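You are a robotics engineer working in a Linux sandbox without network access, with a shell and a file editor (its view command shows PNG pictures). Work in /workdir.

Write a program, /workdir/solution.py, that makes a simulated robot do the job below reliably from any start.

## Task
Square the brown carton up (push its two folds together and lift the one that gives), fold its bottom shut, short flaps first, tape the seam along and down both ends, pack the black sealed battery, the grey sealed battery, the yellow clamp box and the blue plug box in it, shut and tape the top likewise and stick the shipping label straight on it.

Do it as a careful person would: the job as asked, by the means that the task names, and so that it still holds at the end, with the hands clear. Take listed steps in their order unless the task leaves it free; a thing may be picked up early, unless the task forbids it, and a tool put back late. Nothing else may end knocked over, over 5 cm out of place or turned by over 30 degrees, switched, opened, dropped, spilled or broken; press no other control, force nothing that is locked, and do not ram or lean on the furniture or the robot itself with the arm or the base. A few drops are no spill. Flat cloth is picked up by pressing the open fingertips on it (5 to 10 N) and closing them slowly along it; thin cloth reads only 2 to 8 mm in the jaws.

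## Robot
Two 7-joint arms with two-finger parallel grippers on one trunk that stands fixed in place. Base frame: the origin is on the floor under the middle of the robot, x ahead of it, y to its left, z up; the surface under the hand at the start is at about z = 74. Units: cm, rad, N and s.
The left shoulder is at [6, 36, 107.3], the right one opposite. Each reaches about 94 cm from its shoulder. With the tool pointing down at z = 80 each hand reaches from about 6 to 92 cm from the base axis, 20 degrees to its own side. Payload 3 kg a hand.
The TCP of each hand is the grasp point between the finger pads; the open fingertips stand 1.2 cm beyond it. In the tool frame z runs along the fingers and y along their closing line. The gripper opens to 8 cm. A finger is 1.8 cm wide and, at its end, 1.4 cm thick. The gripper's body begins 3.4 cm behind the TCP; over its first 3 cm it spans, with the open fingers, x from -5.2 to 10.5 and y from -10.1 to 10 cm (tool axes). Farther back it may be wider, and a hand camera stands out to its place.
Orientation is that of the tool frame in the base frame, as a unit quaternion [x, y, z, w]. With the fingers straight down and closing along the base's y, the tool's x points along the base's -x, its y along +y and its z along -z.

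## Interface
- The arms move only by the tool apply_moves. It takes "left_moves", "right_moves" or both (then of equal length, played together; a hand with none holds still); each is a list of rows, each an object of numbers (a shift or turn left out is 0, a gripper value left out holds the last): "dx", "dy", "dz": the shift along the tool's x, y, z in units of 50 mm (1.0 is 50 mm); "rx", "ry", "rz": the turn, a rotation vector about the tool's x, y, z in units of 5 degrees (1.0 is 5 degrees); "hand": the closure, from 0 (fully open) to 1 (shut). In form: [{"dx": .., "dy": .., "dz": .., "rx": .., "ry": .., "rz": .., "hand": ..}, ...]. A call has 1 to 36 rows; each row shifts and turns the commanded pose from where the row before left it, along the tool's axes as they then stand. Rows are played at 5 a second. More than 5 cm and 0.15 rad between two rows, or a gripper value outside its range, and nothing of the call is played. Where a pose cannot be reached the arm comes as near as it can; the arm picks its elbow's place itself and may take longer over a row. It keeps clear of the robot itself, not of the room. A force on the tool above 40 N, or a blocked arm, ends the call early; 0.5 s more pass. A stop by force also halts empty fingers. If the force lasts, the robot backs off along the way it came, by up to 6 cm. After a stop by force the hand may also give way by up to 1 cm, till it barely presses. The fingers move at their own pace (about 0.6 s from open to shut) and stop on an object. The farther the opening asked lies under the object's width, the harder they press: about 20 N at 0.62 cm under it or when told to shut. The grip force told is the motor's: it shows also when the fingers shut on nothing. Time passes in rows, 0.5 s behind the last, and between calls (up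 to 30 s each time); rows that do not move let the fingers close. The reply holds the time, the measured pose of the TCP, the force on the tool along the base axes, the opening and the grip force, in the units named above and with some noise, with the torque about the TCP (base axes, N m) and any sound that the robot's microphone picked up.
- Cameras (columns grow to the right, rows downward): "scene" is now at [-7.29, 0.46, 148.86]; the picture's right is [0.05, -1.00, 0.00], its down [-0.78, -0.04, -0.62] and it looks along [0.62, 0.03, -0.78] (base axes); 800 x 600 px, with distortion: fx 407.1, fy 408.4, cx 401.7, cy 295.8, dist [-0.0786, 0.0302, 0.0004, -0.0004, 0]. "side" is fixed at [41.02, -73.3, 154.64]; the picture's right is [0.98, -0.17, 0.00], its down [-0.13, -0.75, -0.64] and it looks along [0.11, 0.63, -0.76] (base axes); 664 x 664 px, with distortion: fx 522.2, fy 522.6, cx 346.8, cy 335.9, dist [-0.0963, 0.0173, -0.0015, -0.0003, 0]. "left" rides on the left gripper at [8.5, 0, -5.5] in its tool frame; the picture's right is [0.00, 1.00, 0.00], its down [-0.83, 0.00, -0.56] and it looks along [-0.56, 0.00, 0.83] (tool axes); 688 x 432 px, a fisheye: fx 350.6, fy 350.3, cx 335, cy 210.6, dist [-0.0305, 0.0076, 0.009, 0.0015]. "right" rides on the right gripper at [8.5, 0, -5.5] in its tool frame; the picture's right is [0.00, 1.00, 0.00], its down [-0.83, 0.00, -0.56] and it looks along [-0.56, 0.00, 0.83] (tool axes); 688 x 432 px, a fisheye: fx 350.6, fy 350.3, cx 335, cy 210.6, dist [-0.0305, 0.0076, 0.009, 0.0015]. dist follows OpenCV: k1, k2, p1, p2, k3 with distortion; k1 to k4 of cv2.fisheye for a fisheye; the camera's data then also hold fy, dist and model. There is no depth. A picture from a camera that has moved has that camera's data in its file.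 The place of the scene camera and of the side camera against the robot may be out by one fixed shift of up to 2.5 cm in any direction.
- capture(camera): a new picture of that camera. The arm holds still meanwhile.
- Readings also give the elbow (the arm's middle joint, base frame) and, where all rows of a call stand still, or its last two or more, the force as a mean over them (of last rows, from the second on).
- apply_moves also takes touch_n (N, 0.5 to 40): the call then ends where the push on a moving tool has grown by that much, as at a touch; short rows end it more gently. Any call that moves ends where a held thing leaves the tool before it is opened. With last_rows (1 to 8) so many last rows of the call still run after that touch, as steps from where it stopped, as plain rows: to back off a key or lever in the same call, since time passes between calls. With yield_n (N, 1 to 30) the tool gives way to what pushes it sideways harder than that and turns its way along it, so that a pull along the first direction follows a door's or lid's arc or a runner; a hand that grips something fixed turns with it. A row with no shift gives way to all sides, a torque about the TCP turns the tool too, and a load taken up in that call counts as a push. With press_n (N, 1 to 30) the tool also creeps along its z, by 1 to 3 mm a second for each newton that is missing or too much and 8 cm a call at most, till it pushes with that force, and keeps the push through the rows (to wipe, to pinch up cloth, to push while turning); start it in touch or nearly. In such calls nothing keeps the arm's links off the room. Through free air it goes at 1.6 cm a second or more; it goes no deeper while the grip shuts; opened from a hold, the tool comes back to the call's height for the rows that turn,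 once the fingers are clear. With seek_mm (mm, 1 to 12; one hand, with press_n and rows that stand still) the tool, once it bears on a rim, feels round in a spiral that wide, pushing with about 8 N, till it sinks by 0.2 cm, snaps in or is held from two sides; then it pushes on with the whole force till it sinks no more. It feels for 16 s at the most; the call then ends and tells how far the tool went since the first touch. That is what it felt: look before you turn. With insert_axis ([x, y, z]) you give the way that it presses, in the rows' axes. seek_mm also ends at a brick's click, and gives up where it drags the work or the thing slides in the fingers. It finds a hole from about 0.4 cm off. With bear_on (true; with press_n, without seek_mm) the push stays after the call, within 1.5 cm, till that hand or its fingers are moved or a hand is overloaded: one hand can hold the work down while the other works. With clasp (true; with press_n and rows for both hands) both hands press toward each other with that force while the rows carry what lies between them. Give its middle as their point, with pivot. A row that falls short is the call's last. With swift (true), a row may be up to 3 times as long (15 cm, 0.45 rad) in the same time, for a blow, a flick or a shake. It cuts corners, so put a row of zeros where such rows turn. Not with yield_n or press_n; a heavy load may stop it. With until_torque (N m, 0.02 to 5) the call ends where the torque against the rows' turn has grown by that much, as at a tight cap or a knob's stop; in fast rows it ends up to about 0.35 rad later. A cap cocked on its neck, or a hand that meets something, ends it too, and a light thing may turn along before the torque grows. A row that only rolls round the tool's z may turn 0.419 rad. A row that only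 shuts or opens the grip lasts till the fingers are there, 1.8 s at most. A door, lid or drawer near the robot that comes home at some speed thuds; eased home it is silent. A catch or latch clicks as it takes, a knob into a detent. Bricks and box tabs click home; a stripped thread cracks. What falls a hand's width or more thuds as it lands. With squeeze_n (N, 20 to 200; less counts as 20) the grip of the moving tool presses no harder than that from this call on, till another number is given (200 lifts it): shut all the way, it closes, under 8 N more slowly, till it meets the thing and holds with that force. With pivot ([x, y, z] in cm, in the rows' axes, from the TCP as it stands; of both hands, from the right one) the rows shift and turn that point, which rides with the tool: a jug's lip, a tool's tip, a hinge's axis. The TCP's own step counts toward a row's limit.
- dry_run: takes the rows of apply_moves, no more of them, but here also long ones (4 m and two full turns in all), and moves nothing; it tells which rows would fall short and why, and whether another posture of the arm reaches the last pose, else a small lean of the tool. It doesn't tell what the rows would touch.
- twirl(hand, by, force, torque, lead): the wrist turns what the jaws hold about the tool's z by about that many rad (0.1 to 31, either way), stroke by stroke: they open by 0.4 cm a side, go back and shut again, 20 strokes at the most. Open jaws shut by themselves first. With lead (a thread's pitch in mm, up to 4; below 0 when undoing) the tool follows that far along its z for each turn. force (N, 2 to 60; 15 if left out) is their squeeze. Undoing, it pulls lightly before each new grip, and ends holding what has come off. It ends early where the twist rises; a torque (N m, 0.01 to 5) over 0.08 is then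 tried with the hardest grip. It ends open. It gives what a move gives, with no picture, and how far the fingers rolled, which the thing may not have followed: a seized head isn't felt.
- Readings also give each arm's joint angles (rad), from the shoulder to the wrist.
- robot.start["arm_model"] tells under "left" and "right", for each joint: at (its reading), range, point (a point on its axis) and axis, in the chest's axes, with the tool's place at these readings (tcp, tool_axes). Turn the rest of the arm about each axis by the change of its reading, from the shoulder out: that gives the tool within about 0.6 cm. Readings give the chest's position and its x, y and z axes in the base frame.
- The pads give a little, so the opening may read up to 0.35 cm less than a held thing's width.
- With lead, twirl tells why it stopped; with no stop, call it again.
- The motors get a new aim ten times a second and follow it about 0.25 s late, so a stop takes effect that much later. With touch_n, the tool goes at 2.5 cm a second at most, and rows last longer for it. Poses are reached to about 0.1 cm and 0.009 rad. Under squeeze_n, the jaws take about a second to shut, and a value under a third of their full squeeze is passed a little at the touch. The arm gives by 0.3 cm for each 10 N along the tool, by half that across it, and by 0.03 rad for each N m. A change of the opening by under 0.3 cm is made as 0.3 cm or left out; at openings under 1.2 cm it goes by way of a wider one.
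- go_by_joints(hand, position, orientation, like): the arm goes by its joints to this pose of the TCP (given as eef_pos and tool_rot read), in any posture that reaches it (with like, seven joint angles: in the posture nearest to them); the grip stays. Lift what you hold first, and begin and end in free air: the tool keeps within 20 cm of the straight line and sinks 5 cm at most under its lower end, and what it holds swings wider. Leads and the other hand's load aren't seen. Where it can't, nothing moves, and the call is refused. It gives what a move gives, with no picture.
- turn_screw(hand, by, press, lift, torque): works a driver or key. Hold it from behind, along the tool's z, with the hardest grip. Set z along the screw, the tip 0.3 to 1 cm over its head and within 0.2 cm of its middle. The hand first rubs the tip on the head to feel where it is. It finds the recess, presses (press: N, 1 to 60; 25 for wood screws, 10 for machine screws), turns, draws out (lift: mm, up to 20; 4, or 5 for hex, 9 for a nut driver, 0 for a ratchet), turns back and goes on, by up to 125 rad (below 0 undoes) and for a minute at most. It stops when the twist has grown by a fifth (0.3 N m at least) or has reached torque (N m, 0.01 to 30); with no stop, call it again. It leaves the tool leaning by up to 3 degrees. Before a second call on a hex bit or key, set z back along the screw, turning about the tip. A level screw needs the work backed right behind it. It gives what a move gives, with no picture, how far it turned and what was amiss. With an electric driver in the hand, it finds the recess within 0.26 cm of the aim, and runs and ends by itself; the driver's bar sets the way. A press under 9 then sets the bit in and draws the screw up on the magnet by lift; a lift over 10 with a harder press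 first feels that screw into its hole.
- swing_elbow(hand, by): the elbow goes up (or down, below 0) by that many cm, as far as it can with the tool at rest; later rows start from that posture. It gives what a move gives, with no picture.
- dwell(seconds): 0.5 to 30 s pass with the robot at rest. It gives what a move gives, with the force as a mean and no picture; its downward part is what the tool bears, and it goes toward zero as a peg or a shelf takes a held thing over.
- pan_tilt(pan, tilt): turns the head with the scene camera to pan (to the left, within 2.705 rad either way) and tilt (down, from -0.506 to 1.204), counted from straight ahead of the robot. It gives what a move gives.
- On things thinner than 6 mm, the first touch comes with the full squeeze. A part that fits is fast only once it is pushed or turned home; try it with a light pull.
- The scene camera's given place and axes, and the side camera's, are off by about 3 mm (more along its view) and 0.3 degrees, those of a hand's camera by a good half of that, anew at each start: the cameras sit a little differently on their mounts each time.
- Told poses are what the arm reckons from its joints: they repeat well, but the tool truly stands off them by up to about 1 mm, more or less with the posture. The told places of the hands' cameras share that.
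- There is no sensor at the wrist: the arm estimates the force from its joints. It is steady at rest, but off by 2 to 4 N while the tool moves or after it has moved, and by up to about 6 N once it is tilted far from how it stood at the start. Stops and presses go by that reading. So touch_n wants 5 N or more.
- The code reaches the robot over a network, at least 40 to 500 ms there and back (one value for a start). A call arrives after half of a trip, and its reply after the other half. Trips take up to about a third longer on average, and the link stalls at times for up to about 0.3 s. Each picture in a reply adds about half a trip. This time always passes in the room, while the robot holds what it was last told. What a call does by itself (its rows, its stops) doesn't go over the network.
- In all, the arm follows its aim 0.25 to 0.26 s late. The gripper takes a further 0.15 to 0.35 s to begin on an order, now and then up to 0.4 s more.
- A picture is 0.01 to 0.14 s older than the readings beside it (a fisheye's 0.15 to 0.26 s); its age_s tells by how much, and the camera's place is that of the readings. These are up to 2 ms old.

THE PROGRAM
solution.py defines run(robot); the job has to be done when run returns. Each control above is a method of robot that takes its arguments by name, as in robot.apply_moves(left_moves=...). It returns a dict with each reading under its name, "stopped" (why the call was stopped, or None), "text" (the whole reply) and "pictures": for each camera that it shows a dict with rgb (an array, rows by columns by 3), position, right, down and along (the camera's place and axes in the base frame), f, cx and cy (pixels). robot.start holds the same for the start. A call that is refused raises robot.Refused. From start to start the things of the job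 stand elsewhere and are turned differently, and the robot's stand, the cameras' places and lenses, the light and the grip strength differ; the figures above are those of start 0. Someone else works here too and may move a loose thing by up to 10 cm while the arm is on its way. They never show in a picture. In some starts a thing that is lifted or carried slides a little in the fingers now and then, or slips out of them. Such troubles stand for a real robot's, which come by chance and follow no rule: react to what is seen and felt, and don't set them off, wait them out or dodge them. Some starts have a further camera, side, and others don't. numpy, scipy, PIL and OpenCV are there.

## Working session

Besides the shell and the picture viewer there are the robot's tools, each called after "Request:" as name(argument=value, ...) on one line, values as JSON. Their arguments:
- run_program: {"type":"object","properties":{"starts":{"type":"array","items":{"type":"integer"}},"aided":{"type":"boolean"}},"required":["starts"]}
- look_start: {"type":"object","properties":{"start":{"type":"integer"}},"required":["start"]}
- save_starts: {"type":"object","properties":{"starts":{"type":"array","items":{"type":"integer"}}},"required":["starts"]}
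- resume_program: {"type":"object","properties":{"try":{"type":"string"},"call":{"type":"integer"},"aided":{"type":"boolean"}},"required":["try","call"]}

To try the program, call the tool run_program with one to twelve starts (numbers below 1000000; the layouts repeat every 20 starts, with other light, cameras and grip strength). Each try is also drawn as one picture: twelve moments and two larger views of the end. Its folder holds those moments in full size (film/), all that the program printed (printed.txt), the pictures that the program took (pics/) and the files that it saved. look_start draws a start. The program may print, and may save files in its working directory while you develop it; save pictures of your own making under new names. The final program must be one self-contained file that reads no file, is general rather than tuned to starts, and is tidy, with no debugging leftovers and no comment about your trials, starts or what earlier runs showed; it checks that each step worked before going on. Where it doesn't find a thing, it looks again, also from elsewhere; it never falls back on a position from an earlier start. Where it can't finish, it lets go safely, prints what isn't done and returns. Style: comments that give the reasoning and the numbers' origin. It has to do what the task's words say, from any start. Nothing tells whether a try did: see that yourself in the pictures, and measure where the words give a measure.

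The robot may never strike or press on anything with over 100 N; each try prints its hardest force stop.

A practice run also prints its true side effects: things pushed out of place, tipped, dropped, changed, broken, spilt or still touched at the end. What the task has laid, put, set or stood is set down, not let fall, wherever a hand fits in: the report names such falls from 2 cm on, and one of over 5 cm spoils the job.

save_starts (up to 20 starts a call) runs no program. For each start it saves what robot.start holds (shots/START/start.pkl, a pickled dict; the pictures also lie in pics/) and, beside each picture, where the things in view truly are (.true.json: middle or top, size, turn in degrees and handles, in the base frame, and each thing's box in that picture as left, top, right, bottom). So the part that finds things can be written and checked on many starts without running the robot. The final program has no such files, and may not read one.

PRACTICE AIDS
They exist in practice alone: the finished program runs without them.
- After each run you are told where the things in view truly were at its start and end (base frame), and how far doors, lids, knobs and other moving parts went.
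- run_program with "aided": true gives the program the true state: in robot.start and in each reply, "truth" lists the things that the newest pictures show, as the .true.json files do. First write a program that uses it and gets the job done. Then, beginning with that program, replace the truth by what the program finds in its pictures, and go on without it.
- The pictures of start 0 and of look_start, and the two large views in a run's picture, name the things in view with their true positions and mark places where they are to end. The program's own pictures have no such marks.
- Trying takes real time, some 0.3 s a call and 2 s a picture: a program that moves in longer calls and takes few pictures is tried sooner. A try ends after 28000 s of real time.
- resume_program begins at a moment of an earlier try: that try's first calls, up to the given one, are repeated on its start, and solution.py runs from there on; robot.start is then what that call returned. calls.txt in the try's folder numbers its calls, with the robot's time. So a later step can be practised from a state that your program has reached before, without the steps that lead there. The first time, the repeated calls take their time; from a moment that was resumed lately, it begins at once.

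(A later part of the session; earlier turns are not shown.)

```bash
cd /workdir && sed -n 420,790p p3_job.py
```

```text
            return ((footprint(item.faces()) & busy).any() or item.place.y < self.station.y + 17
                    or np.linalg.norm((item.place.origin - SHOULDER)[:2]) > EASY_REACH + 4)

        for moved in range(10):
            names = [name for name, item in self.items.items() if in_the_way(item)]
            if not names:
                return moved
            # Those on the left go first, since they may stand where the others are to go.
            name = max(names, key=lambda name: self.items[name].place.y)
            self.set_aside(name, self.pick(name), busy)
        raise Trouble('the goods could not be moved out of the way')

    def drag(self, route):
        """Both hands press on the flat with about 8 N and slide it, 55 degrees at most with one hold."""
        route = [place for place in route if abs(place.yaw - self.flat.yaw) <= 55]
        yaw = wrap(route[len(route) // 2].yaw)
        ahead = 1 if abs(wrap(yaw + 90)) < 120 else -1      # the left hand takes the point that lies further left
        axes, spots = {}, {}
        for hand, side in SIDE.items():
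            # The cameras point away from each other, as far as the wrists allow. Hands that stand
            # one behind the other also keep to their own sides.
            away = frame(-Z, -ahead * side * X)
            rolls = [swing_and_roll(hand, place.axes @ away)[1] for place in route]
            axes[hand] = rot(Z, side * max(0, max(rolls) - 130)) @ away
            spots[hand] = V(1 - 10 * ahead * side, 4 * side * cos(self.flat.yaw), 0)
        self.arms.travel(22, OPEN, **{hand: self.flat(spots[hand] + 3.2 * Z, axes[hand]) for hand in HANDS})
        for hand in HANDS:
            self.arms.one(hand, self.flat(spots[hand] + 1.0 * Z, axes[hand]), step=0.3, touch_n=7)
            spots[hand][2] = min(self.arms.pose(hand)[0][2] - TABLE, 2.6) - 0.35
        self.arms.go(**{hand: [place(spots[hand], axes[hand]) for place in route] for hand in HANDS}, step=1.5, turn=3)
        self.arms.go(**{hand: shifted(self.arms.aim[hand], 3 * Z) for hand in HANDS}, step=1.5)
        self.flat = route[-1]

    def lay_out_flat(self):
        for _ in range(7):
            self.choose_station()
            route = self.drag_route()
            if self.clear_way(route):
                self.see_flat()
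            elif self.flat.apart(self.start) < 1.5 and abs(wrap(self.flat.yaw + 90)) < 3:
                return
            else:
                self.drag(route)
                self.see_flat()
        raise Trouble('the flat carton could not be moved into place')

    # -------------------------------------------------------------------------- squaring

    def push_folds(self, angle):
        """The left fingers stop the lower fold, the right ones push the upper one and lift it.

        Folded card springs back by about 42 degrees if it has been held a while, and by far more
        if not, so the walls are held at 135 degrees before they are let go at 90.
        """
        flat, arms = self.flat, self.arms

        def stop(lean, u=-12.5, high=0.12):
            return flat(V(u, 0, high + 1.8 * sin(lean)), frame(slant(X, lean), -X), TIP_AFT)

        def pusher(u, high, lean=12):
            return flat(V(u, 0, high), frame(slant(-X, lean), -X), TIP_FORE)

        def on_fold(deg, rise, squeeze):
            """Where the upper fold lies at that angle (the walls are 24 and 17 long between their creases)."""
            reach = V(24 + 17 * cos(deg), 0, 17 * sin(deg))
            u, _, high = rot(Y, -rise) @ (reach - squeeze * unit(reach))
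            return pusher(u - 12.6, high + 0.48, 12 - 0.17 * max(0, deg - 40))

        if angle < 15:
            arms.travel(16, 6.4, left=stop(5, -13.4, 1.2), right=pusher(30.6, 2))
            arms.go(left=[stop(5, -13.4), stop(5, -12.3)], right=[pusher(30.4, 1.1), pusher(29.6, 1.1)], step=1)
            arms.go(right=[on_fold(*point) for point in ((2, 0, 0), (2, 0, 0.4), (4, 0.5, 0.7), (8, 1, 0.7), (14, 2, 0.6),
                                                         (22, 2, 0.4), (30, 2, 0.3))], step=0.5)
        else:
            arms.travel(26, 6.4, left=stop(28, -15, 1.2), right=on_fold(angle - 5, 0, -3))
            arms.go(left=stop(28), right=on_fold(angle - 5, 0, -1), step=1)
        # The left hand leans away as its wall comes up.
        rest = [point for point in ((40, 1, 12), (50, 1, 20), (60, 1, 26), (70, 0.7, 28), (76, 0.4, 28), (81, 0, 28))
                if point[0] > angle]
        arms.go(left=[stop(lean if angle < 15 else 28) for _, _, lean in rest],
                right=[on_fold(deg, rise, 0) for deg, rise, _ in rest], step=1.5, turn=5)
        expected = arms.aim['right'][0][2]
        arms.bear('right', 10, rows=4)
        held = arms.aim['right']
        arms.go(left=[stop(28, -14, 1), stop(20, -30, 22)], step=3, turn=7)
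        if held[0][2] < expected - 1.2:                     # the fingers found no carton under them
            return

        def arc(deg, lift):
            return shifted(held, flat.axes @ V(17 * (cos(deg) - cos(81)), 0, 17 * (sin(deg) - sin(81)) + lift))

        arms.go(right=[arc(deg, 0.15 * (deg > 100)) for deg in (*range(85, 131, 5), 132)], step=1.5)
        arms.wait(12)
        arms.go(right=[arc(deg, 0.25) for deg in range(130, 89, -5)] + [arc(90, 0.6), arc(90, 1.2), arc(90, 3)], step=1.5)

    def square(self):
        for _ in range(4):
            if self.opened < 15:
                self.lay_out_flat()
            elif 80 < self.opened < 105:
                return
            self.push_folds(self.opened)
            self.see_lying()
        if not 80 < self.opened < 105:
            raise Trouble('the carton does not stay square')

    def see_lying(self):
        self.see_tube()
        if self.opened < 15:
            self.see_flat()

    def turn_over(self, place, look_again, half, wide, below, above, rolls, slopes):
        """Clasps the carton between the open fingertips and turns it about the y of `place()`.

        The walls are `half` from the middle; the carton reaches `wide` ahead and behind, and
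        `below` and `above` the hands. The hands roll and slope from the first number to the second.
        """
        arms, whole = self.arms, rolls[1] - rolls[0]

        def hands(deg, off, lift):
            slope = slopes[0] + (slopes[1] - slopes[0]) * deg / whole
            high = wide * sin(deg) + max(below * cos(deg), -above * cos(deg)) + lift
            return {hand: place()(V(0, side * (half + off + 0.9 * abs(sin(slope))), high),
                                  rot(Y, rolls[0] + deg) @ frame(-side * Y, Z) @ rot(Y, -slope), TIP)
                    for hand, side in SIDE.items()}

        def squeeze():
            return (arms.force('left') - arms.force('right')) @ place().axes[:, 1] / 2

        def clasp():
            self.park()
            arms.travel(32, 7.2, **hands(0, 5.5, 5))
            arms.go(**hands(0, 1.0, 0), step=2)
            free = squeeze()
            for off in (-0.4, -0.6, -0.8, -1.0):            # each arm gives 0.4 cm to 13 N
                arms.go(**hands(0, off, 0), step=0.4)
                if squeeze() - free > 8:
                    return off
            raise Trouble('the hands did not get hold of the carton')

        off = self.attempt(clasp, look_again)
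        poses = [hands(deg, off, 1.3) for deg in range(0, whole + 1, 15)]
        arms.go(**{hand: [pose[hand] for pose in poses] for hand in HANDS}, step=2, turn=5)
        poses = [hands(whole, off, 0.1), hands(whole, 0.8, 0.1)]
        arms.go(**{hand: [pose[hand] for pose in poses] for hand in HANDS}, step=0.4)
        arms.go(**hands(whole, 5.5, 5), step=2)
        self.park()

    def stand_up(self):
        """A quarter turn brings the bottom's flaps, which point at the robot, to the top."""
        def look_again():
            self.see_lying()
            self.square()

        self.turn_over(lambda: Place(self.flat.x, self.flat.y, self.flat.yaw + 90), look_again,
                       12.35, 13.6, 8.85, 8.85, (-20, 70), (15, 15))
        self.box, self.crease = Place(self.flat.x, self.flat.y, self.flat.yaw + 180), ON_FLAPS
        self.see_box(UPRIGHT)

    def turn_upright(self):
        self.turn_over(lambda: self.box, self.see_box, 8.85, 12.35, 11.2, 7.6, (-180, 0), (-30, 22))
        self.crease = ON_BOTTOM
        self.see_box(UPRIGHT)

    # -------------------------------------------------------------------------- folding

    def on_long_flap(self, hand, out=0, radius=6.9, box=None):
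        """The pose that pinches that hand's long flap, which leans out by that angle.

        The hands take opposite ends, their cameras turned away from each other.
        """
        side = SIDE[hand]
        turn = rot(X, -side * out)
        return (box or self.box)(V(6 if side > 0 else -8, side * SHORT, self.crease + BOARD) + radius * turn @ Z,
                                 turn @ frame(-Z, side * X))

    def spread_flap(self, hold):
        """Carries the carton onto the station by both long flaps, which keeps it square. The right
        hand then bends its flap outward, so that it stays out of the way, and holds it at `hold`."""
        arms, box, station = self.arms, self.box, self.station
        outs = {'left': 0, 'right': -self.flaps[1] if self.flaps[1] < -15 else 0}
        arms.travel(self.crease + 14, 4.5, **{hand: self.on_long_flap(hand, outs[hand], 12) for hand in HANDS})
        arms.go(**{hand: self.on_long_flap(hand, outs[hand]) for hand in HANDS}, step=1.5)
        arms.jaws(0, *HANDS, squeeze_n=60)
        if not all(0.1 < arms.gap(hand) < 0.8 for hand in HANDS):
            raise Trouble('the fingers missed a flap')
        turn = wrap(station.yaw - box.yaw)
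        route = [Place(*(box.origin * (1 - t) + station.origin * t)[:2], box.yaw + turn * t) for t in np.linspace(0, 1, 7)]
        arms.go(**{hand: [shifted(self.on_long_flap(hand, outs[hand], box=place), 0.6 * Z) for place in route]
                   + [self.on_long_flap(hand, outs[hand], box=station)] for hand in HANDS}, step=2, turn=5)
        self.box, self.flaps = station, SPREAD
        arms.go(right=[self.on_long_flap('right', out) for out in (16, 32, 48, 64) if out > outs['right']], step=1, turn=4)
        arms.wait(6)
        arms.go(right=[self.on_long_flap('right', out) for out in ((64 + hold) / 2, hold)], step=1, turn=4)
        self.free = ('left',)
        arms.jaws(3.2, 'left')
        arms.go(left=self.on_long_flap('left', 0, 14))

    def release_flap(self, hold):
        self.arms.go(right=[self.on_long_flap('right', out) for out in ((hold + 34) / 2, 34)], step=1, turn=4)
        self.arms.jaws(3.2, 'right')
        self.arms.go(right=self.on_long_flap('right', 34, 14))
        self.free = HANDS

    def fold(self):
        """Folds the short flaps in and the long ones over them.

        The carton is light, so a flap is led by a fingertip on its edge: that push goes down into
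        the table, where one against its face would tip the carton. Each is held a moment to set.
        """
        self.see_box(SPREAD)
        arms, box, short, long = self.arms, self.box, self.crease, self.crease + BOARD

        def short_edge(end, deg, radius=FLAP, dz=0):
            return box(V(end * (LONG - radius * sin(deg)), 0, short + radius * cos(deg) + dz), frame(slant(Y, 20), Y), TIP_AFT)

        def on_both_short(high, y=-2.8):
            return box(V(0, y, short + high), frame(slant(Y, 25), Y), TIP_AFT)

        def left_edge(deg, radius=FLAP, dz=-0.3):
            return box(V(-9.5, SHORT - radius * sin(deg), long + radius * cos(deg) + dz),
                       frame(slant(heading(-35), 20), -heading(-35)), TIP_FORE)

        def on_left_flap(high, y):
            return box(V(-2, y, long + BOARD / 2 + high), frame(slant(-Y, 30), Y), TIP_FORE)

        def behind_right_flap(deg, radius):
            return box(V(4, radius * sin(deg) - SHORT - BOARD / 2 * cos(deg), long + radius * cos(deg) + BOARD / 2 * sin(deg)),
                       frame(slant(Y, 50), Y), TIP_FORE if deg < 40 else TIP_AFT)

        arms.travel(short + 16, 0, left=box(V(-4, 24, short + 18), rolled('left', 45)), right=short_edge(1, 0, 12))
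        for end in (1, -1):
            arms.go(right=[short_edge(end, 0, 12), short_edge(end, 0, 9.3)], step=3)
            arms.go(right=[short_edge(end, deg, dz=-0.3) for deg in (0, 5, 10, 20, 30, 45, 60, 75, 90, 100, 108)], step=0.8)
            arms.wait(3)
            arms.go(right=[short_edge(end, *point) for point in ((90,), (70,), (50, 10), (30, 13))], step=1.5)
        # The open fingers hold both short flaps down until the left long one has come over them.
        arms.go(right=[on_both_short(12), on_both_short(5)], gap=OPEN, step=3)
        arms.go(right=on_both_short(-0.2), step=1)
        arms.go(left=[left_edge(0, 13), left_edge(0, 9.5)], step=3)
        arms.go(left=[left_edge(deg) for deg in (0, 5, 10, 20, 30, 44)], step=0.8)
        out = min(-50, self.flaps[1] - 16)
        arms.go(right=[on_both_short(6, -4.8), on_both_short(14, -10.8), behind_right_flap(out, 14)], step=4)
        arms.jaws(2.4, 'right')
        arms.go(left=[left_edge(deg) for deg in (52, 60, 70, 80)] + [left_edge(89, 8.4, 0.1)],
                right=[behind_right_flap(out, radius) for radius in (14, 14, 14, 10, 7.2)], step=0.8)
        arms.wait(4)
        # The left hand moves onto its flap's face and presses the carton down while the last flap is pushed over.
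        arms.go(left=[left_edge(70, FLAP, 0.2), left_edge(50, 9, 0.3), left_edge(40, 13), on_left_flap(11, 6),
                      on_left_flap(6, 3.5)], step=3)
        arms.go(left=[on_left_flap(3, 3.5), on_left_flap(0.2, 3)], step=0.8)
        arms.bear('left', 16)
        arms.go(right=[behind_right_flap(deg, 6.8 if deg < 50 else 6) for deg in (-35, -15, 0, 15, 30, 45, 60, 75, 88)], step=1)
        arms.wait(6)
        arms.settle('left')
        arms.go(left=[on_left_flap(*point) for point in ((1, 3), (3, 3.5), (6, 5), (9, 7), (12, 9))],
                right=[behind_right_flap(*point) for point in ((70, 6), (52, 6), (30, 7), (10, 10), (0, 16))], step=2)
        self.see_box((50, 50, 89, 89))
        if min(self.flaps[:2]) < 35:
            raise Trouble('the long flaps do not stay folded')

    def fold_bottom(self):
        self.attempt(lambda: self.spread_flap(34), self.see_box)
        self.release_flap(34)
        self.fold()

    # -------------------------------------------------------------------------- taping

    def gun_goal(self):
        """Just short of the gun's own place; or, if it has to be turned over first, where there is room for that."""
        if self.gun.side < 0:
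            return Place(self.home.x - 3, self.box.y - 34, -47, -1)
        return Place(*self.home.point(-3 * X)[:2], self.home.yaw + 8)

    def gun_route(self, others):
        """A way for the gun's roll to its goal, bowed as little as it takes to pass all else."""
        goal, points, (front, _, right, _) = self.gun_goal(), cloud(*GUN_PARTS)[::4], self.edges
        start, end, turn = self.gun.point(HUB), goal.point(HUB), wrap(goal.yaw - self.gun.yaw)

        def place_at(hub, yaw):
            return Place(*(hub - Place(0, 0, yaw, goal.side).point(HUB))[:2], yaw, goal.side)

        def route(bow, turn, during):
            return [place_at(start * (1 - t) + end * t + bow * sin(180 * t), self.gun.yaw + turn * ramp(t, *during))
                    for t in np.linspace(0, 1, 13)]

        def cost(way):
            places = route(*way)[1:]
            tight = sum(max(0, 2.5 - clearance(place.point(points), others)) for place in places)
            over = sum(max(0, front + 6 - place.x, right + 6 - place.y) for place in places)
            return np.linalg.norm(way[0]) + abs(way[1]) / 10 + 20 * (tight + over)

        return route(*min(itertools.product([V(x, y, 0) for x in range(-14, 15, 7) for y in range(-14, 15, 7)],
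                                            (turn, turn - math.copysign(360, turn)), ((0, 0.5), (0.25, 0.75), (0.5, 1))), key=cost))

    def slide_gun(self):
        """The open fingertips press on the roll and slide the gun toward its place, as far as they can follow."""
        arms = self.arms
        others = self.fixtures(gun=False) + self.goods() + [solid(self.box, (-12.5, -9, 0), (12.5, 9, self.crease + 4))]
        route, ways = self.gun_route(others), []
        for hand, spin, lean in itertools.product(HANDS, range(0, 360, 15), (0, 20)):
            axes = rot(Z, spin) @ rot(Y, lean) @ DOWN

            def can(pose):
                return (-70 < swing_and_roll(hand, pose[1])[1] < 150 and clearance(hand_cloud(pose, 5), others) > 0.5
                        and np.linalg.norm(backed(pose, 24)[0] - SHOULDER * (1, SIDE[hand], 1)) < EASY_REACH + 6)

            poses = list(itertools.takewhile(can, (place(HUB, axes, TIP_FORE if lean else TIP) for place in route)))
            if len(poses) > 2:
                rolls = [swing_and_roll(hand, pose[1])[1] for pose in poses]
                ways.append((len(poses) - lean / 15 - abs(np.mean(rolls) - 40) / 100, hand, poses))
        if not ways:
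            raise Trouble('the tape gun lies where no hand gets at it')
        _, hand, poses = max(ways, key=lambda way: way[0])
        arms.travel(self.crease + 12, 5, **{hand: shifted(poses[0], 2.5 * Z)})
        arms.one(hand, shifted(poses[0], -0.5 * Z), step=0.3, touch_n=8)
        touch = arms.aim[hand][0] - poses[0][0]
        arms.one(hand, [shifted(pose, touch) for pose in poses[:1] * 5 + poses], step=1.5, turn=4, press_n=14, may_stop=True)
        arms.one(hand, shifted(arms.aim[hand], 3 * Z), step=1.5)

    def turn_gun_over(self):
        """Stands the gun on the edge that its roll and its roller make, and lays it over with a new grip."""
        arms, gun, edge = self.arms, self.gun, 8.33 * heading(43)
        laid = Place(*gun.point(2 * edge + 5.8 * unit(edge))[:2], gun.yaw + 94)

        def raised(place, deg, point, axes):
            hinge, turn = place.point(edge), rot(np.cross(Z, place.axes @ edge), deg)
            position, axes = place(point, axes)
            return hinge + turn @ (position - hinge), turn @ axes

        for place, angles, grip in ((gun, range(0, 91, 10), (GUN_GRIP - 2.8 * X, DOWN)),
                                    (laid, range(90, 29, -10), (GUN_GRIP - 10.5 * X, frame(edge, heading(133))))):
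            way = [raised(place, deg, *grip) for deg in angles]
            arms.travel(30, 6, right=backed(way[0], 5))
            if arms.go(right=way[0], step=0.5, touch_n=12):
                raise Trouble('the fingers missed the tape gun')
            arms.jaws(0, 'right', squeeze_n=85)
            arms.go(right=way, step=1.2, turn=4)
            arms.jaws(6, 'right')
            arms.go(right=backed(way[-1], 7), step=1)

    def see_gun(self):
        """Looks at the gun from close by. One that has fallen is first brought back to its place."""
        for _ in range(12):
            before, goal = self.gun, self.gun_goal() if self.home else self.gun
            if before.apart(goal) > (12 if before.side > 0 else 5) or abs(wrap(before.yaw - goal.yaw)) > 25:
                self.slide_gun()
                self.find_gun()
                continue
            # Tilted toward the roll, the camera has the handle and the hub in one picture.
            self.arms.travel(self.crease + 12, OPEN, right=look_pose(before.point((-14, -2, 30)), before.point((-4, -1, 3)),
                                                                     -before.axes[:, 0]))
            self.gun, fit = see_gun_at(self.view('right'), before)
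            if fit < 0.5:
                self.find_gun()
            elif self.gun.apart(before) < 3 and before.side < 0:
                self.turn_gun_over()
                self.find_gun()
            elif self.gun.apart(before) < 3:
                self.home = self.home or self.gun
                return
        raise Trouble('the tape gun could not be brought back to its place')

    def take_gun(self):
        arms = self.arms
        for _ in range(3):
            self.see_gun()
            # On the handle alone a weak grip is prised open by 4 N at the roller. So the fingers
            # slide along it until one of them bears on the roll, which they push 0.8 cm ahead.
            short = self.gun(GUN_GRIP - 2 * X, DOWN)
            arms.travel(12, 5.5, right=shifted(short, 4 * Z))
```

```bash
cd /workdir && sed -n 790,1160p p3_job.py
```

```text
            arms.travel(12, 5.5, right=shifted(short, 4 * Z))
            if not arms.go(right=short, step=0.5, touch_n=12):
                arms.jaws(2.7, 'right')
                arms.go(right=self.gun(GUN_GRIP + 0.8 * X, DOWN), step=0.4)
                arms.jaws(0, 'right', squeeze_n=85)
                if abs(arms.gap('right') - 2.2) < 0.5:
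                    self.put_back['right'] = self.return_gun
                    return
                arms.jaws(4, 'right')
            arms.go(right=[short, shifted(short, 10 * Z)], step=2)
        raise Trouble('the tape gun could not be picked up')

    def lifting_gun(self):
        """The gun's head may lie under the label's free end, so it is swung aside before it is lifted."""
        swung = rot(Z, 22) @ rot(Y, 2) @ DOWN
        return [self.gun(GUN_GRIP + 0.7 * Z, rot(Y, 2) @ DOWN), self.gun(GUN_GRIP + 0.7 * Z, swung), self.gun(GUN_GRIP + 10 * Z, swung)]

    def return_gun(self):
        arms, (_, y, high) = self.arms, self.roller_at()
        self.gun = self.home
        over = shifted(arms.aim['right'], max(0, self.crease + 5 - high) * Z)
        way = [over, shifted(over, -(y + 24) * Y)] if y > -12 else []
        arms.go(right=way + [self.roller(-2, 12, 50, -28, 60), self.lifting_gun()[-1]], step=3.5)
        arms.go(right=self.lifting_gun()[::-1], step=1.6, turn=6)
        arms.go(right=self.gun(GUN_GRIP, DOWN), step=0.3, touch_n=10)
        arms.jaws(3.6, 'right')
        self.put_back.pop('right', None)
        arms.go(right=[self.gun(GUN_GRIP + by, DOWN) for by in (-1.2 * X, -1.2 * X + 12 * Z)], step=2.5)

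    def handle_angle(self):
        """How the gun is turned in the jaws: its handle's top passes right under the hand's camera."""
        view, (position, axes) = self.view('right'), self.arms.pose('right')
        across = np.array([(7, y, -1.45) for y in np.arange(-3.5, 3.5, 0.05)])
        red = sample(view.colour('red')[0], view.project([position + across @ axes.T]))[0]
        if red.sum() < 15:
            raise Trouble('the tape gun is not seen in the fingers')
        return bearing(red @ across)

    def roller(self, x, high, lean, y=0, tip=0):
        """The pose with the roller there; `lean` turns the handle from upright toward the robot, `tip` to the left.

        The gun is carried low and tipped: should it slip, it then falls flat on the side that it lay on.
        """
        turned = rot(Z, self.askew)
        return self.box(V(x, y, high), rot(X, -tip) @ frame(Y, V(-sin(lean), 0, cos(lean))) @ turned.T, turned @ ROLLER)

    def roller_at(self):
        position, axes = self.arms.pose('right')
        return self.box.local(position + axes @ rot(Z, self.askew) @ ROLLER)

    def feel(self, start, toward, lean, give, most):
        """Steps the roller toward the carton until it lags its aim by `give`, or has gone `most`.

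        The wrist's give is a finer gauge than the force that the arm estimates. A weak grip is
        prised open before the wrist gives that much; it then presses as hard as it can.
        Returns the last aim, and whether the give was reached.
        """
        def lag():
            return (aim - self.roller_at()) @ toward

        aim, gone = start, 0.0
        free = lag()
        while gone < most and lag() - free < give:
            gone = min(most, gone + max(0.2, give + 0.1 - (lag() - free)))
            aim = start + gone * toward
            self.arms.go(right=self.roller(aim[0], aim[2], lean), step=0.4)
        return aim, lag() - free >= give

    def touch(self, start, toward, give):
        aim, met = self.feel(start, toward, 8, give, 3.5)
        if not met:
            raise Trouble('the roller did not meet the carton')
        return aim

    def run_tape(self):
        """Up the far wall, along the seam toward the robot, and down the near wall."""
        arms, box, top = self.arms, self.box, self.crease + 1.5 * BOARD
        wall = LONG + BOARD / 2 + ROLLER_RADIUS

        def on_both_flaps(high):
            return box(V(-7.5, 0, top + high), frame(slant(heading(-52), 33), -heading(-52)), TIP_FORE)

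        def beside_seam(high):
            return box(V(-2, 6.3, top + high), frame(slant(-Y, 38), Y), TIP_FORE)

        arms.travel(top + 12, OPEN, left=on_both_flaps(7))
        arms.go(left=on_both_flaps(0.3), step=0.8)
        arms.bear('left', 16)
        straight, self.askew, low = self.handle_angle(), 0.0, top - 7
        arms.go(right=self.lifting_gun(), step=1.6, turn=6)
        arms.go(right=[self.roller(15, 12, 40, -32, 55), self.roller(17, low + 5, 20, -22, 50), self.roller(17, low + 1, 8, -12, 40),
                       self.roller(17, low, 8, -3, 25), self.roller(wall + 1.6, low, 8)], step=3)
        touching = self.touch(V(wall + 1.6, 0, low), -X, 0.25)
        corner = self.roller_at()[0] - ROLLER_RADIUS
        # The tape's end takes hold under 5 N, at 0.1 cm of give a newton; then it is heard to unroll.
        arms.listen()
        for give, most in ((0.48, 2.2), (0.64, 2.7), (0.8, 3.2)):
            arms.go(right=self.roller(touching[0], low, 8), step=0.5)
            far = self.feel(touching, -X, 8, give, most)[0][0]
            arms.go(right=self.roller(far, low + 1.8, 8), step=0.6)
            if 'rip' in arms.listen():
                break
            arms.go(right=self.roller(touching[0] + 0.5, low + 1.8, 8), step=1)
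        else:
            raise Trouble('the tape does not take hold')
        arms.go(right=[self.roller(far, top - 0.5, 8), self.roller(corner + 0.6, top + 0.9, 8),
                       self.roller(corner + 0.2, top + 1.6, 8), self.roller(corner - 0.6, top + 1.8, 8)], step=0.6)
        high = self.touch(V(corner - 0.6, 0, top + 1.8), -Z, 0.2)[2]
        arms.go(right=self.roller(3.5, high, 8), step=0.7)
        # A third of the seam is taped and holds; the left hand makes way.
        arms.settle('left')
        arms.go(left=[shifted(arms.aim['left'], 3 * Z), shifted(arms.aim['left'], 5 * Z + 6 * Y), beside_seam(4)], step=2)
        arms.settle('left')
        arms.go(left=beside_seam(0.3), step=1)
        arms.bear('left', 14)
        near = corner - 2 * LONG - BOARD
        arms.go(right=[self.roller(-5, high, 22), self.roller(near, high + 0.05, 55), self.roller(near - 1.0, high - 0.1, 60),
                       self.roller(near - 1.8, high - 1.0, 65), self.roller(near - 2.0, top - 1.2, 65)], step=0.7, turn=3)
        self.end_tape(near - 1.9, top, straight)
        arms.settle('left')
        arms.go(left=[shifted(arms.aim['left'], by) for by in (5 * Z, 8 * Z + 12 * Y)], step=3)

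    def end_tape(self, start, top, straight):
        """Rolls the tape down the near wall and cuts it. A weak grip lets the gun turn by up to 8 degrees
        each time the roller is pressed on, so its handle is looked at before and after."""
        arms = self.arms
        self.askew = self.handle_angle() - straight
        arms.listen()
        # The tape sticks on only if the roller meets the wall within about 2 cm of where it left the top.
        for depth in (0.8, 0.3, 1.3):
            arms.go(right=[self.roller(start, high, 65) for high in (self.roller_at()[2], top - depth)], step=0.7)
            x = self.feel(V(start, 0, top - depth), X, 65, 0.4, 1.9)[0][0]
            if 'rip' in arms.listen():
                break
        reckoned = self.roller_at()
        level = 2 * top - depth - reckoned[2]               # the aim that puts the sagging roller level with the top
        self.askew = self.handle_angle() - straight
        x += self.roller_at()[0] - reckoned[0]
        arms.go(right=self.roller(x, level - 7, 62), step=0.7, turn=3)
        arms.listen()
        # The blade trails the roller by 1.5 cm and meets the wall at a lean of 43 degrees, where the roll
        # just clears the carton's edge. Tilting on about the blade draws the tape taut over the teeth.
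        for off, depth, lean in ((0, 6.8, 43), (0.2, 6.7, 41), (0.3, 6.5, 39), (0.7, 6.3, 37), (1.2, 6.2, 35), (2.0, 6.1, 33)):
            arms.go(right=self.roller(x - off, level - depth, lean), step=0.7, turn=3)
            if 'snap' in arms.listen():
                break
        # Tape that is not quite through parts as the gun goes sideways, while the left hand still holds the carton.
        arms.go(right=[self.roller(x - 3.6, top - 6, 38), self.roller(x - 4, top - 5, 35, -5, 10)], step=1)
        arms.go(right=[self.roller(-16.5, top - 4, 35, -15, 35), self.roller(-9, 12, 42, -23, 50)], step=3)

    def taped(self):
        """Looks at the seam and at 4.5 cm of each end wall below it.

        The tape is glossy, so its own colour varies; but it is always redder than the card beside it, by 0.12 or more.
        """
        top, redder = self.crease + 1.5 * BOARD, []
        self.see_box(SHUT)
        self.arms.travel(top + 12, may_stop=True,
                         **{hand: self.box(V(16 * end, 3 * end, top + 10), frame(-Z, end * X)) for hand, end in SIDE.items()})
        for hand, end in SIDE.items():
            view = self.view(hand)
            line = V(*[(end * x, 0, top) for x in range(12)], *[(end * (LONG + BOARD / 2), 0, top - z) for z in (1.5, 2.5, 3.5, 4.5)])
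            on, beside = (sample(view.red, view.project(self.box.point([line + y * Y for y in ys]))).mean(0)
                          for ys in ((-1.2, -0.6, 0.6, 1.2), (-4.4, -3.8, 3.8, 4.4)))
            redder += list(on - beside)
        return min(redder) > 0.06

    def tape(self):
        """If the gun slips out on its way back, it is fetched, and the seam is taped again only if that is needed."""
        laid = []

        def once():
            self.park()
            if not laid:
                self.take_gun()
                self.run_tape()
                self.return_gun()
                self.park()
            if not laid and not self.taped():
                raise Trouble('the tape does not lie along the whole seam and down both ends')
            if laid:
                self.see_gun()

        def look_again():
            self.see_box()
            if min(self.flaps[:2]) > 80 and self.taped():
                laid.append(True)
            self.find_gun()

        self.attempt(once, look_again, 4)

    # -------------------------------------------------------------------------- packing

    def put_in(self, item, end, lean, opening):
        arms, (long, wide, high) = self.arms, item.size

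        def inside(x, height, lean=0, y=PACK_Y):
            return self.box(V(x, y, height), rot(Y, -lean) @ frame(-Z, Y))

        # As far toward the end as the hand's body (10.3 to each side, 3.4 up) stays 0.4 cm off the wall.
        x = end * (11.6 - 10.3 * cos(lean) + 3.4 * sin(lean))
        down = FLOOR + (high - GRIP_DEPTH) * cos(lean) + wide / 2 * sin(lean)
        above, low = FLOOR + high + TERMINALS + 2, 4.1
        # The item passes the right wall's edge with 1 cm to spare; only then does the camera need room at the left flap.
        entry, passed = long / 2 - 7.5, self.crease + high - GRIP_DEPTH - 0.6
        if not self.carry(item, inside(0, 27, y=entry)):
            return
        if not arms.go(left=[inside(0, passed, y=entry), inside(0, passed - 1, y=-3.2), inside(0, 11, y=-3.2),
                             inside(end * 0.8, above + 1.5)], step=2, may_stop=True):
            arms.go(left=[inside(x, down + 2, end * lean), inside(x, down - 0.05, end * lean)], step=0.4, turn=3, touch_n=12)
        if arms.pose('left')[0][2] > TABLE + down + 1.6 and self.still_holds(item):
            raise Trouble('the %s does not go into the carton' % item.name)
        del self.put_back['left']
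        if not self.holds(item):
            return
        # Opening slowly lets a leaning item settle onto its base.
        arms.go(left=[(*arms.aim['left'], gap) for gap in np.linspace(wide, min(OPEN, wide + (3 if lean else 1)), 4)])
        arms.go(left=[inside(x, above + 0.6, end * lean), inside(-end * 0.9, above)], step=1, turn=5)
        if opening is not None:
            arms.jaws(0, 'left')
            if lean > 10:
                arms.go(left=inside(-end * 0.9, low), step=0.5, touch_n=12)
            else:       # it stands too near the middle for upright fingers to get behind it
                arms.go(left=[inside(-end * 3.1, above - 0.4, -end * 20), inside(-end * 3.1, low + 1.1, -end * 20),
                              inside(-end, low + 0.7)], step=0.5, turn=4, touch_n=15)
            blocked = arms.go(left=inside(end * 1.3, low, -4 if lean > 10 else 0), step=0.5, turn=4, touch_n=20)
            if opening and not blocked:
                arms.go(left=[(*arms.aim['left'], gap) for gap in np.linspace(0.8, opening, 10)])
                arms.jaws(4, 'left')
        arms.go(left=[inside(0, above), inside(0, 11, y=-3.3), inside(0, 27, y=-3.3)], step=3)

    def covered(self):
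        """The area (cm2) in the carton where no card shows from above, at the height of the goods' tops."""
        self.arms.travel(27, OPEN, left=self.box(V(0, 1, 27), frame(-Z, Y)))
        grid = [(x, y, 4.5) for x in np.arange(-11.5, 11.6, 0.5) for y in np.arange(-8, 8.1, 0.5)]
        return (1 - self.view('left').share('brown', self.box.point(grid))) * len(grid) / 4

    def pack_item(self, before, name, end, lean, opening):
        """Takes the area that was covered before, and returns the one that is covered with the item in."""
        for _ in range(5):
            local, item = self.pick(name), self.items[name]
            if abs(local[1][2, 0]) > 0.1:                   # taken at a slant, it would not go in upright
                self.set_aside(name, local, self.kept_free())
                continue
            self.put_in(item, end, lean, opening)
            covered = self.covered()
            if covered - before > 0.4 * item.size[0] * min(item.size[1:]):
                del self.items[name]
                return covered
            self.find_item(name)
        raise Trouble('the %s could not be packed' % name)

    def pack(self):
        """The right hand holds its flap out of the way, and the carton with it, while the left one packs."""
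        self.spread_flap(52)
        self.see_box((0, -52, 0, 0))
        self.flaps = SPREAD
        covered = self.covered()
        for name, *how in PACKING:
            if name in self.items:
                covered = self.pack_item(covered, name, *how)
        self.release_flap(52)

    # -------------------------------------------------------------------------- labelling

    @staticmethod
    def on_label_end(place, deg, gap, lean, lift=0.0):
        """The inner finger's pad at the label's near end, while that end is bent up by `deg`.

        The end stands 3.8 cm out over the feeder's lip. The place is that of the label's middle.
        """
        axes = frame(slant(X, lean), -Y)
        across = X * cos(lean) + Z * sin(lean)
        return (*place(V(-1.9 - 3.8 * cos(deg), 0, 3.8 * sin(deg) + lift) + gap / 2 * across + 0.4 * axes[:, 2], axes), gap)

    def take_label(self):
        arms = self.arms
        for _ in range(4):
            arms.travel(24, OPEN, right=look_pose(self.label.point((-9, -3, 30)), self.label.point((0, 0, LABEL_HIGH)), -X - Y))
            view, before = self.view('right'), self.label
            place, fit = see_label([view], [(before.x, before.y, before.yaw)])
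            self.label = place if fit > 0.55 else self.find('label', lambda view: search_label(view, on_table(self.edges)), view)
            if fit > 0.55 and place.apart(before) < 3:
                break
        else:
            raise Trouble('the label was not seen clearly')

        def end(deg, gap, lean=27):
            return self.on_label_end(self.label, deg, gap, lean, LABEL_HIGH)

        # One finger lifts the free end while the other hovers over the label; then they close on it.
        # The hand leans less at first, or its body would brush the tape gun.
        forward, level = self.label.axes[:, 0], end(0, 5.7, 20)
        arms.travel(16, 5.7, right=shifted(level, 4 * Z - 3 * forward))
        arms.go(right=[shifted(level, -3 * forward), shifted(level, 0.1 * forward)], step=1)
        arms.go(right=[shifted(end(*point), 0.1 * forward) for point in ((15, 5.7, 23), (30, 5.7, 27))], step=0.5)
        arms.go(right=[end(*point) for point in ((33, 4.6), (40, 3.2), (50, 2.2), (58, 1.2), (63, 0.3), (63, 0), (63, 0))])
        arms.jaws(0, 'right', squeeze_n=40)
        held = arms.aim['right']
        arms.go(right=[shifted(held, ahead * forward + up * Z) for ahead, up in ((1, 2), (2, 5), (2, 9), (0, 14))], step=1.2)
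        bed = cloud(((-1, -3, LABEL_HIGH), (5, 3, LABEL_HIGH)))
        if self.view('right').share('white', self.label.point(bed)) > 0.6:
            raise Trouble('the label is still on its feeder')

    def stick_label(self):
        arms, top = self.arms, self.crease + 1.5 * BOARD
        self.park()
        self.attempt(self.take_label, self.see_box)
        place = Place(*self.box.point(LABEL_AT)[:2], self.box.yaw)

        def hanging(x, high, lean):
            return place(V(x, 0, top + high), frame(slant(X, lean), -Y))

        # The far end touches first, and the rest is rolled down from it.
        arms.go(right=hanging(1, 13, 40), step=3)
        arms.go(right=[hanging(0, 8, 40), hanging(-2.5, 5.5, 35), hanging(-3.5, 3.3, 27)], step=1)
        arms.go(right=[self.on_label_end(place, *point, top) for point in
                       ((63, 1.5, 24), (63, 3, 19), (60, 4.5, 14), (56, 6, 9), (52, 7.5, 4), (48, 7.5, 0), (42, 7.5, -4))])
        arms.go(right=self.on_label_end(place, 33, 7.5, -4, top), step=0.2)
        # The outer finger presses the label down at its far end, in its middle and at its near end.
        pressing = arms.aim['right']
        for back in (0, 3.8, 7.5):
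            spot = shifted(pressing, -back * place.axes[:, 0])
            if back:
                arms.go(right=[shifted(arms.aim['right'], 0.7 * Z), shifted(spot, 0.5 * Z)], step=0.5)
            arms.go(right=shifted(spot, -1.0 * Z), step=0.15, touch_n=10)
        arms.go(right=hanging(0, 14, 0), step=3)
        views = self.watch(self.box.point(top * Z))
        (_, _, yaw), fit = refine(views, 'white', standing(LABEL + top * Z), (place.x, place.y, place.yaw), (2, 2, 15),
                                  (2, 1.2, 0.8, 0.5, 0.35))
        LOG('# label', yaw - place.yaw, fit)
        if fit < 0.5 or abs(yaw - place.yaw) > 6:
            raise Trouble('the label is not seen to lie flat and straight on the carton')

    # -------------------------------------------------------------------------- the whole

    def steps(self):
        def step(work, look_again):
            return lambda: self.attempt(work, look_again)

        return [('finding the things', self.survey),
                ('squaring the carton up', step(self.square, self.see_lying)),
                ('standing it up', self.stand_up),
                ('folding the bottom', self.fold_bottom),
                ('taping the bottom', self.tape),
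                ('turning the carton over', self.turn_upright),
                ('packing it', step(self.pack, self.see_box)),
                ('folding the top', self.fold),
                ('taping the top', self.tape),
                ('sticking the label on', self.stick_label)]


def run(robot):
    job = Job(robot)
    steps = job.steps()
    for done, (_, step) in enumerate(steps):
        try:
            step()
        except (Trouble, robot.Refused) as why:
            job.let_go()
            print('Stopped: %s. Not done: %s.' % (why, ', '.join(name for name, _ in steps[done:])))
            return
    job.park()
```

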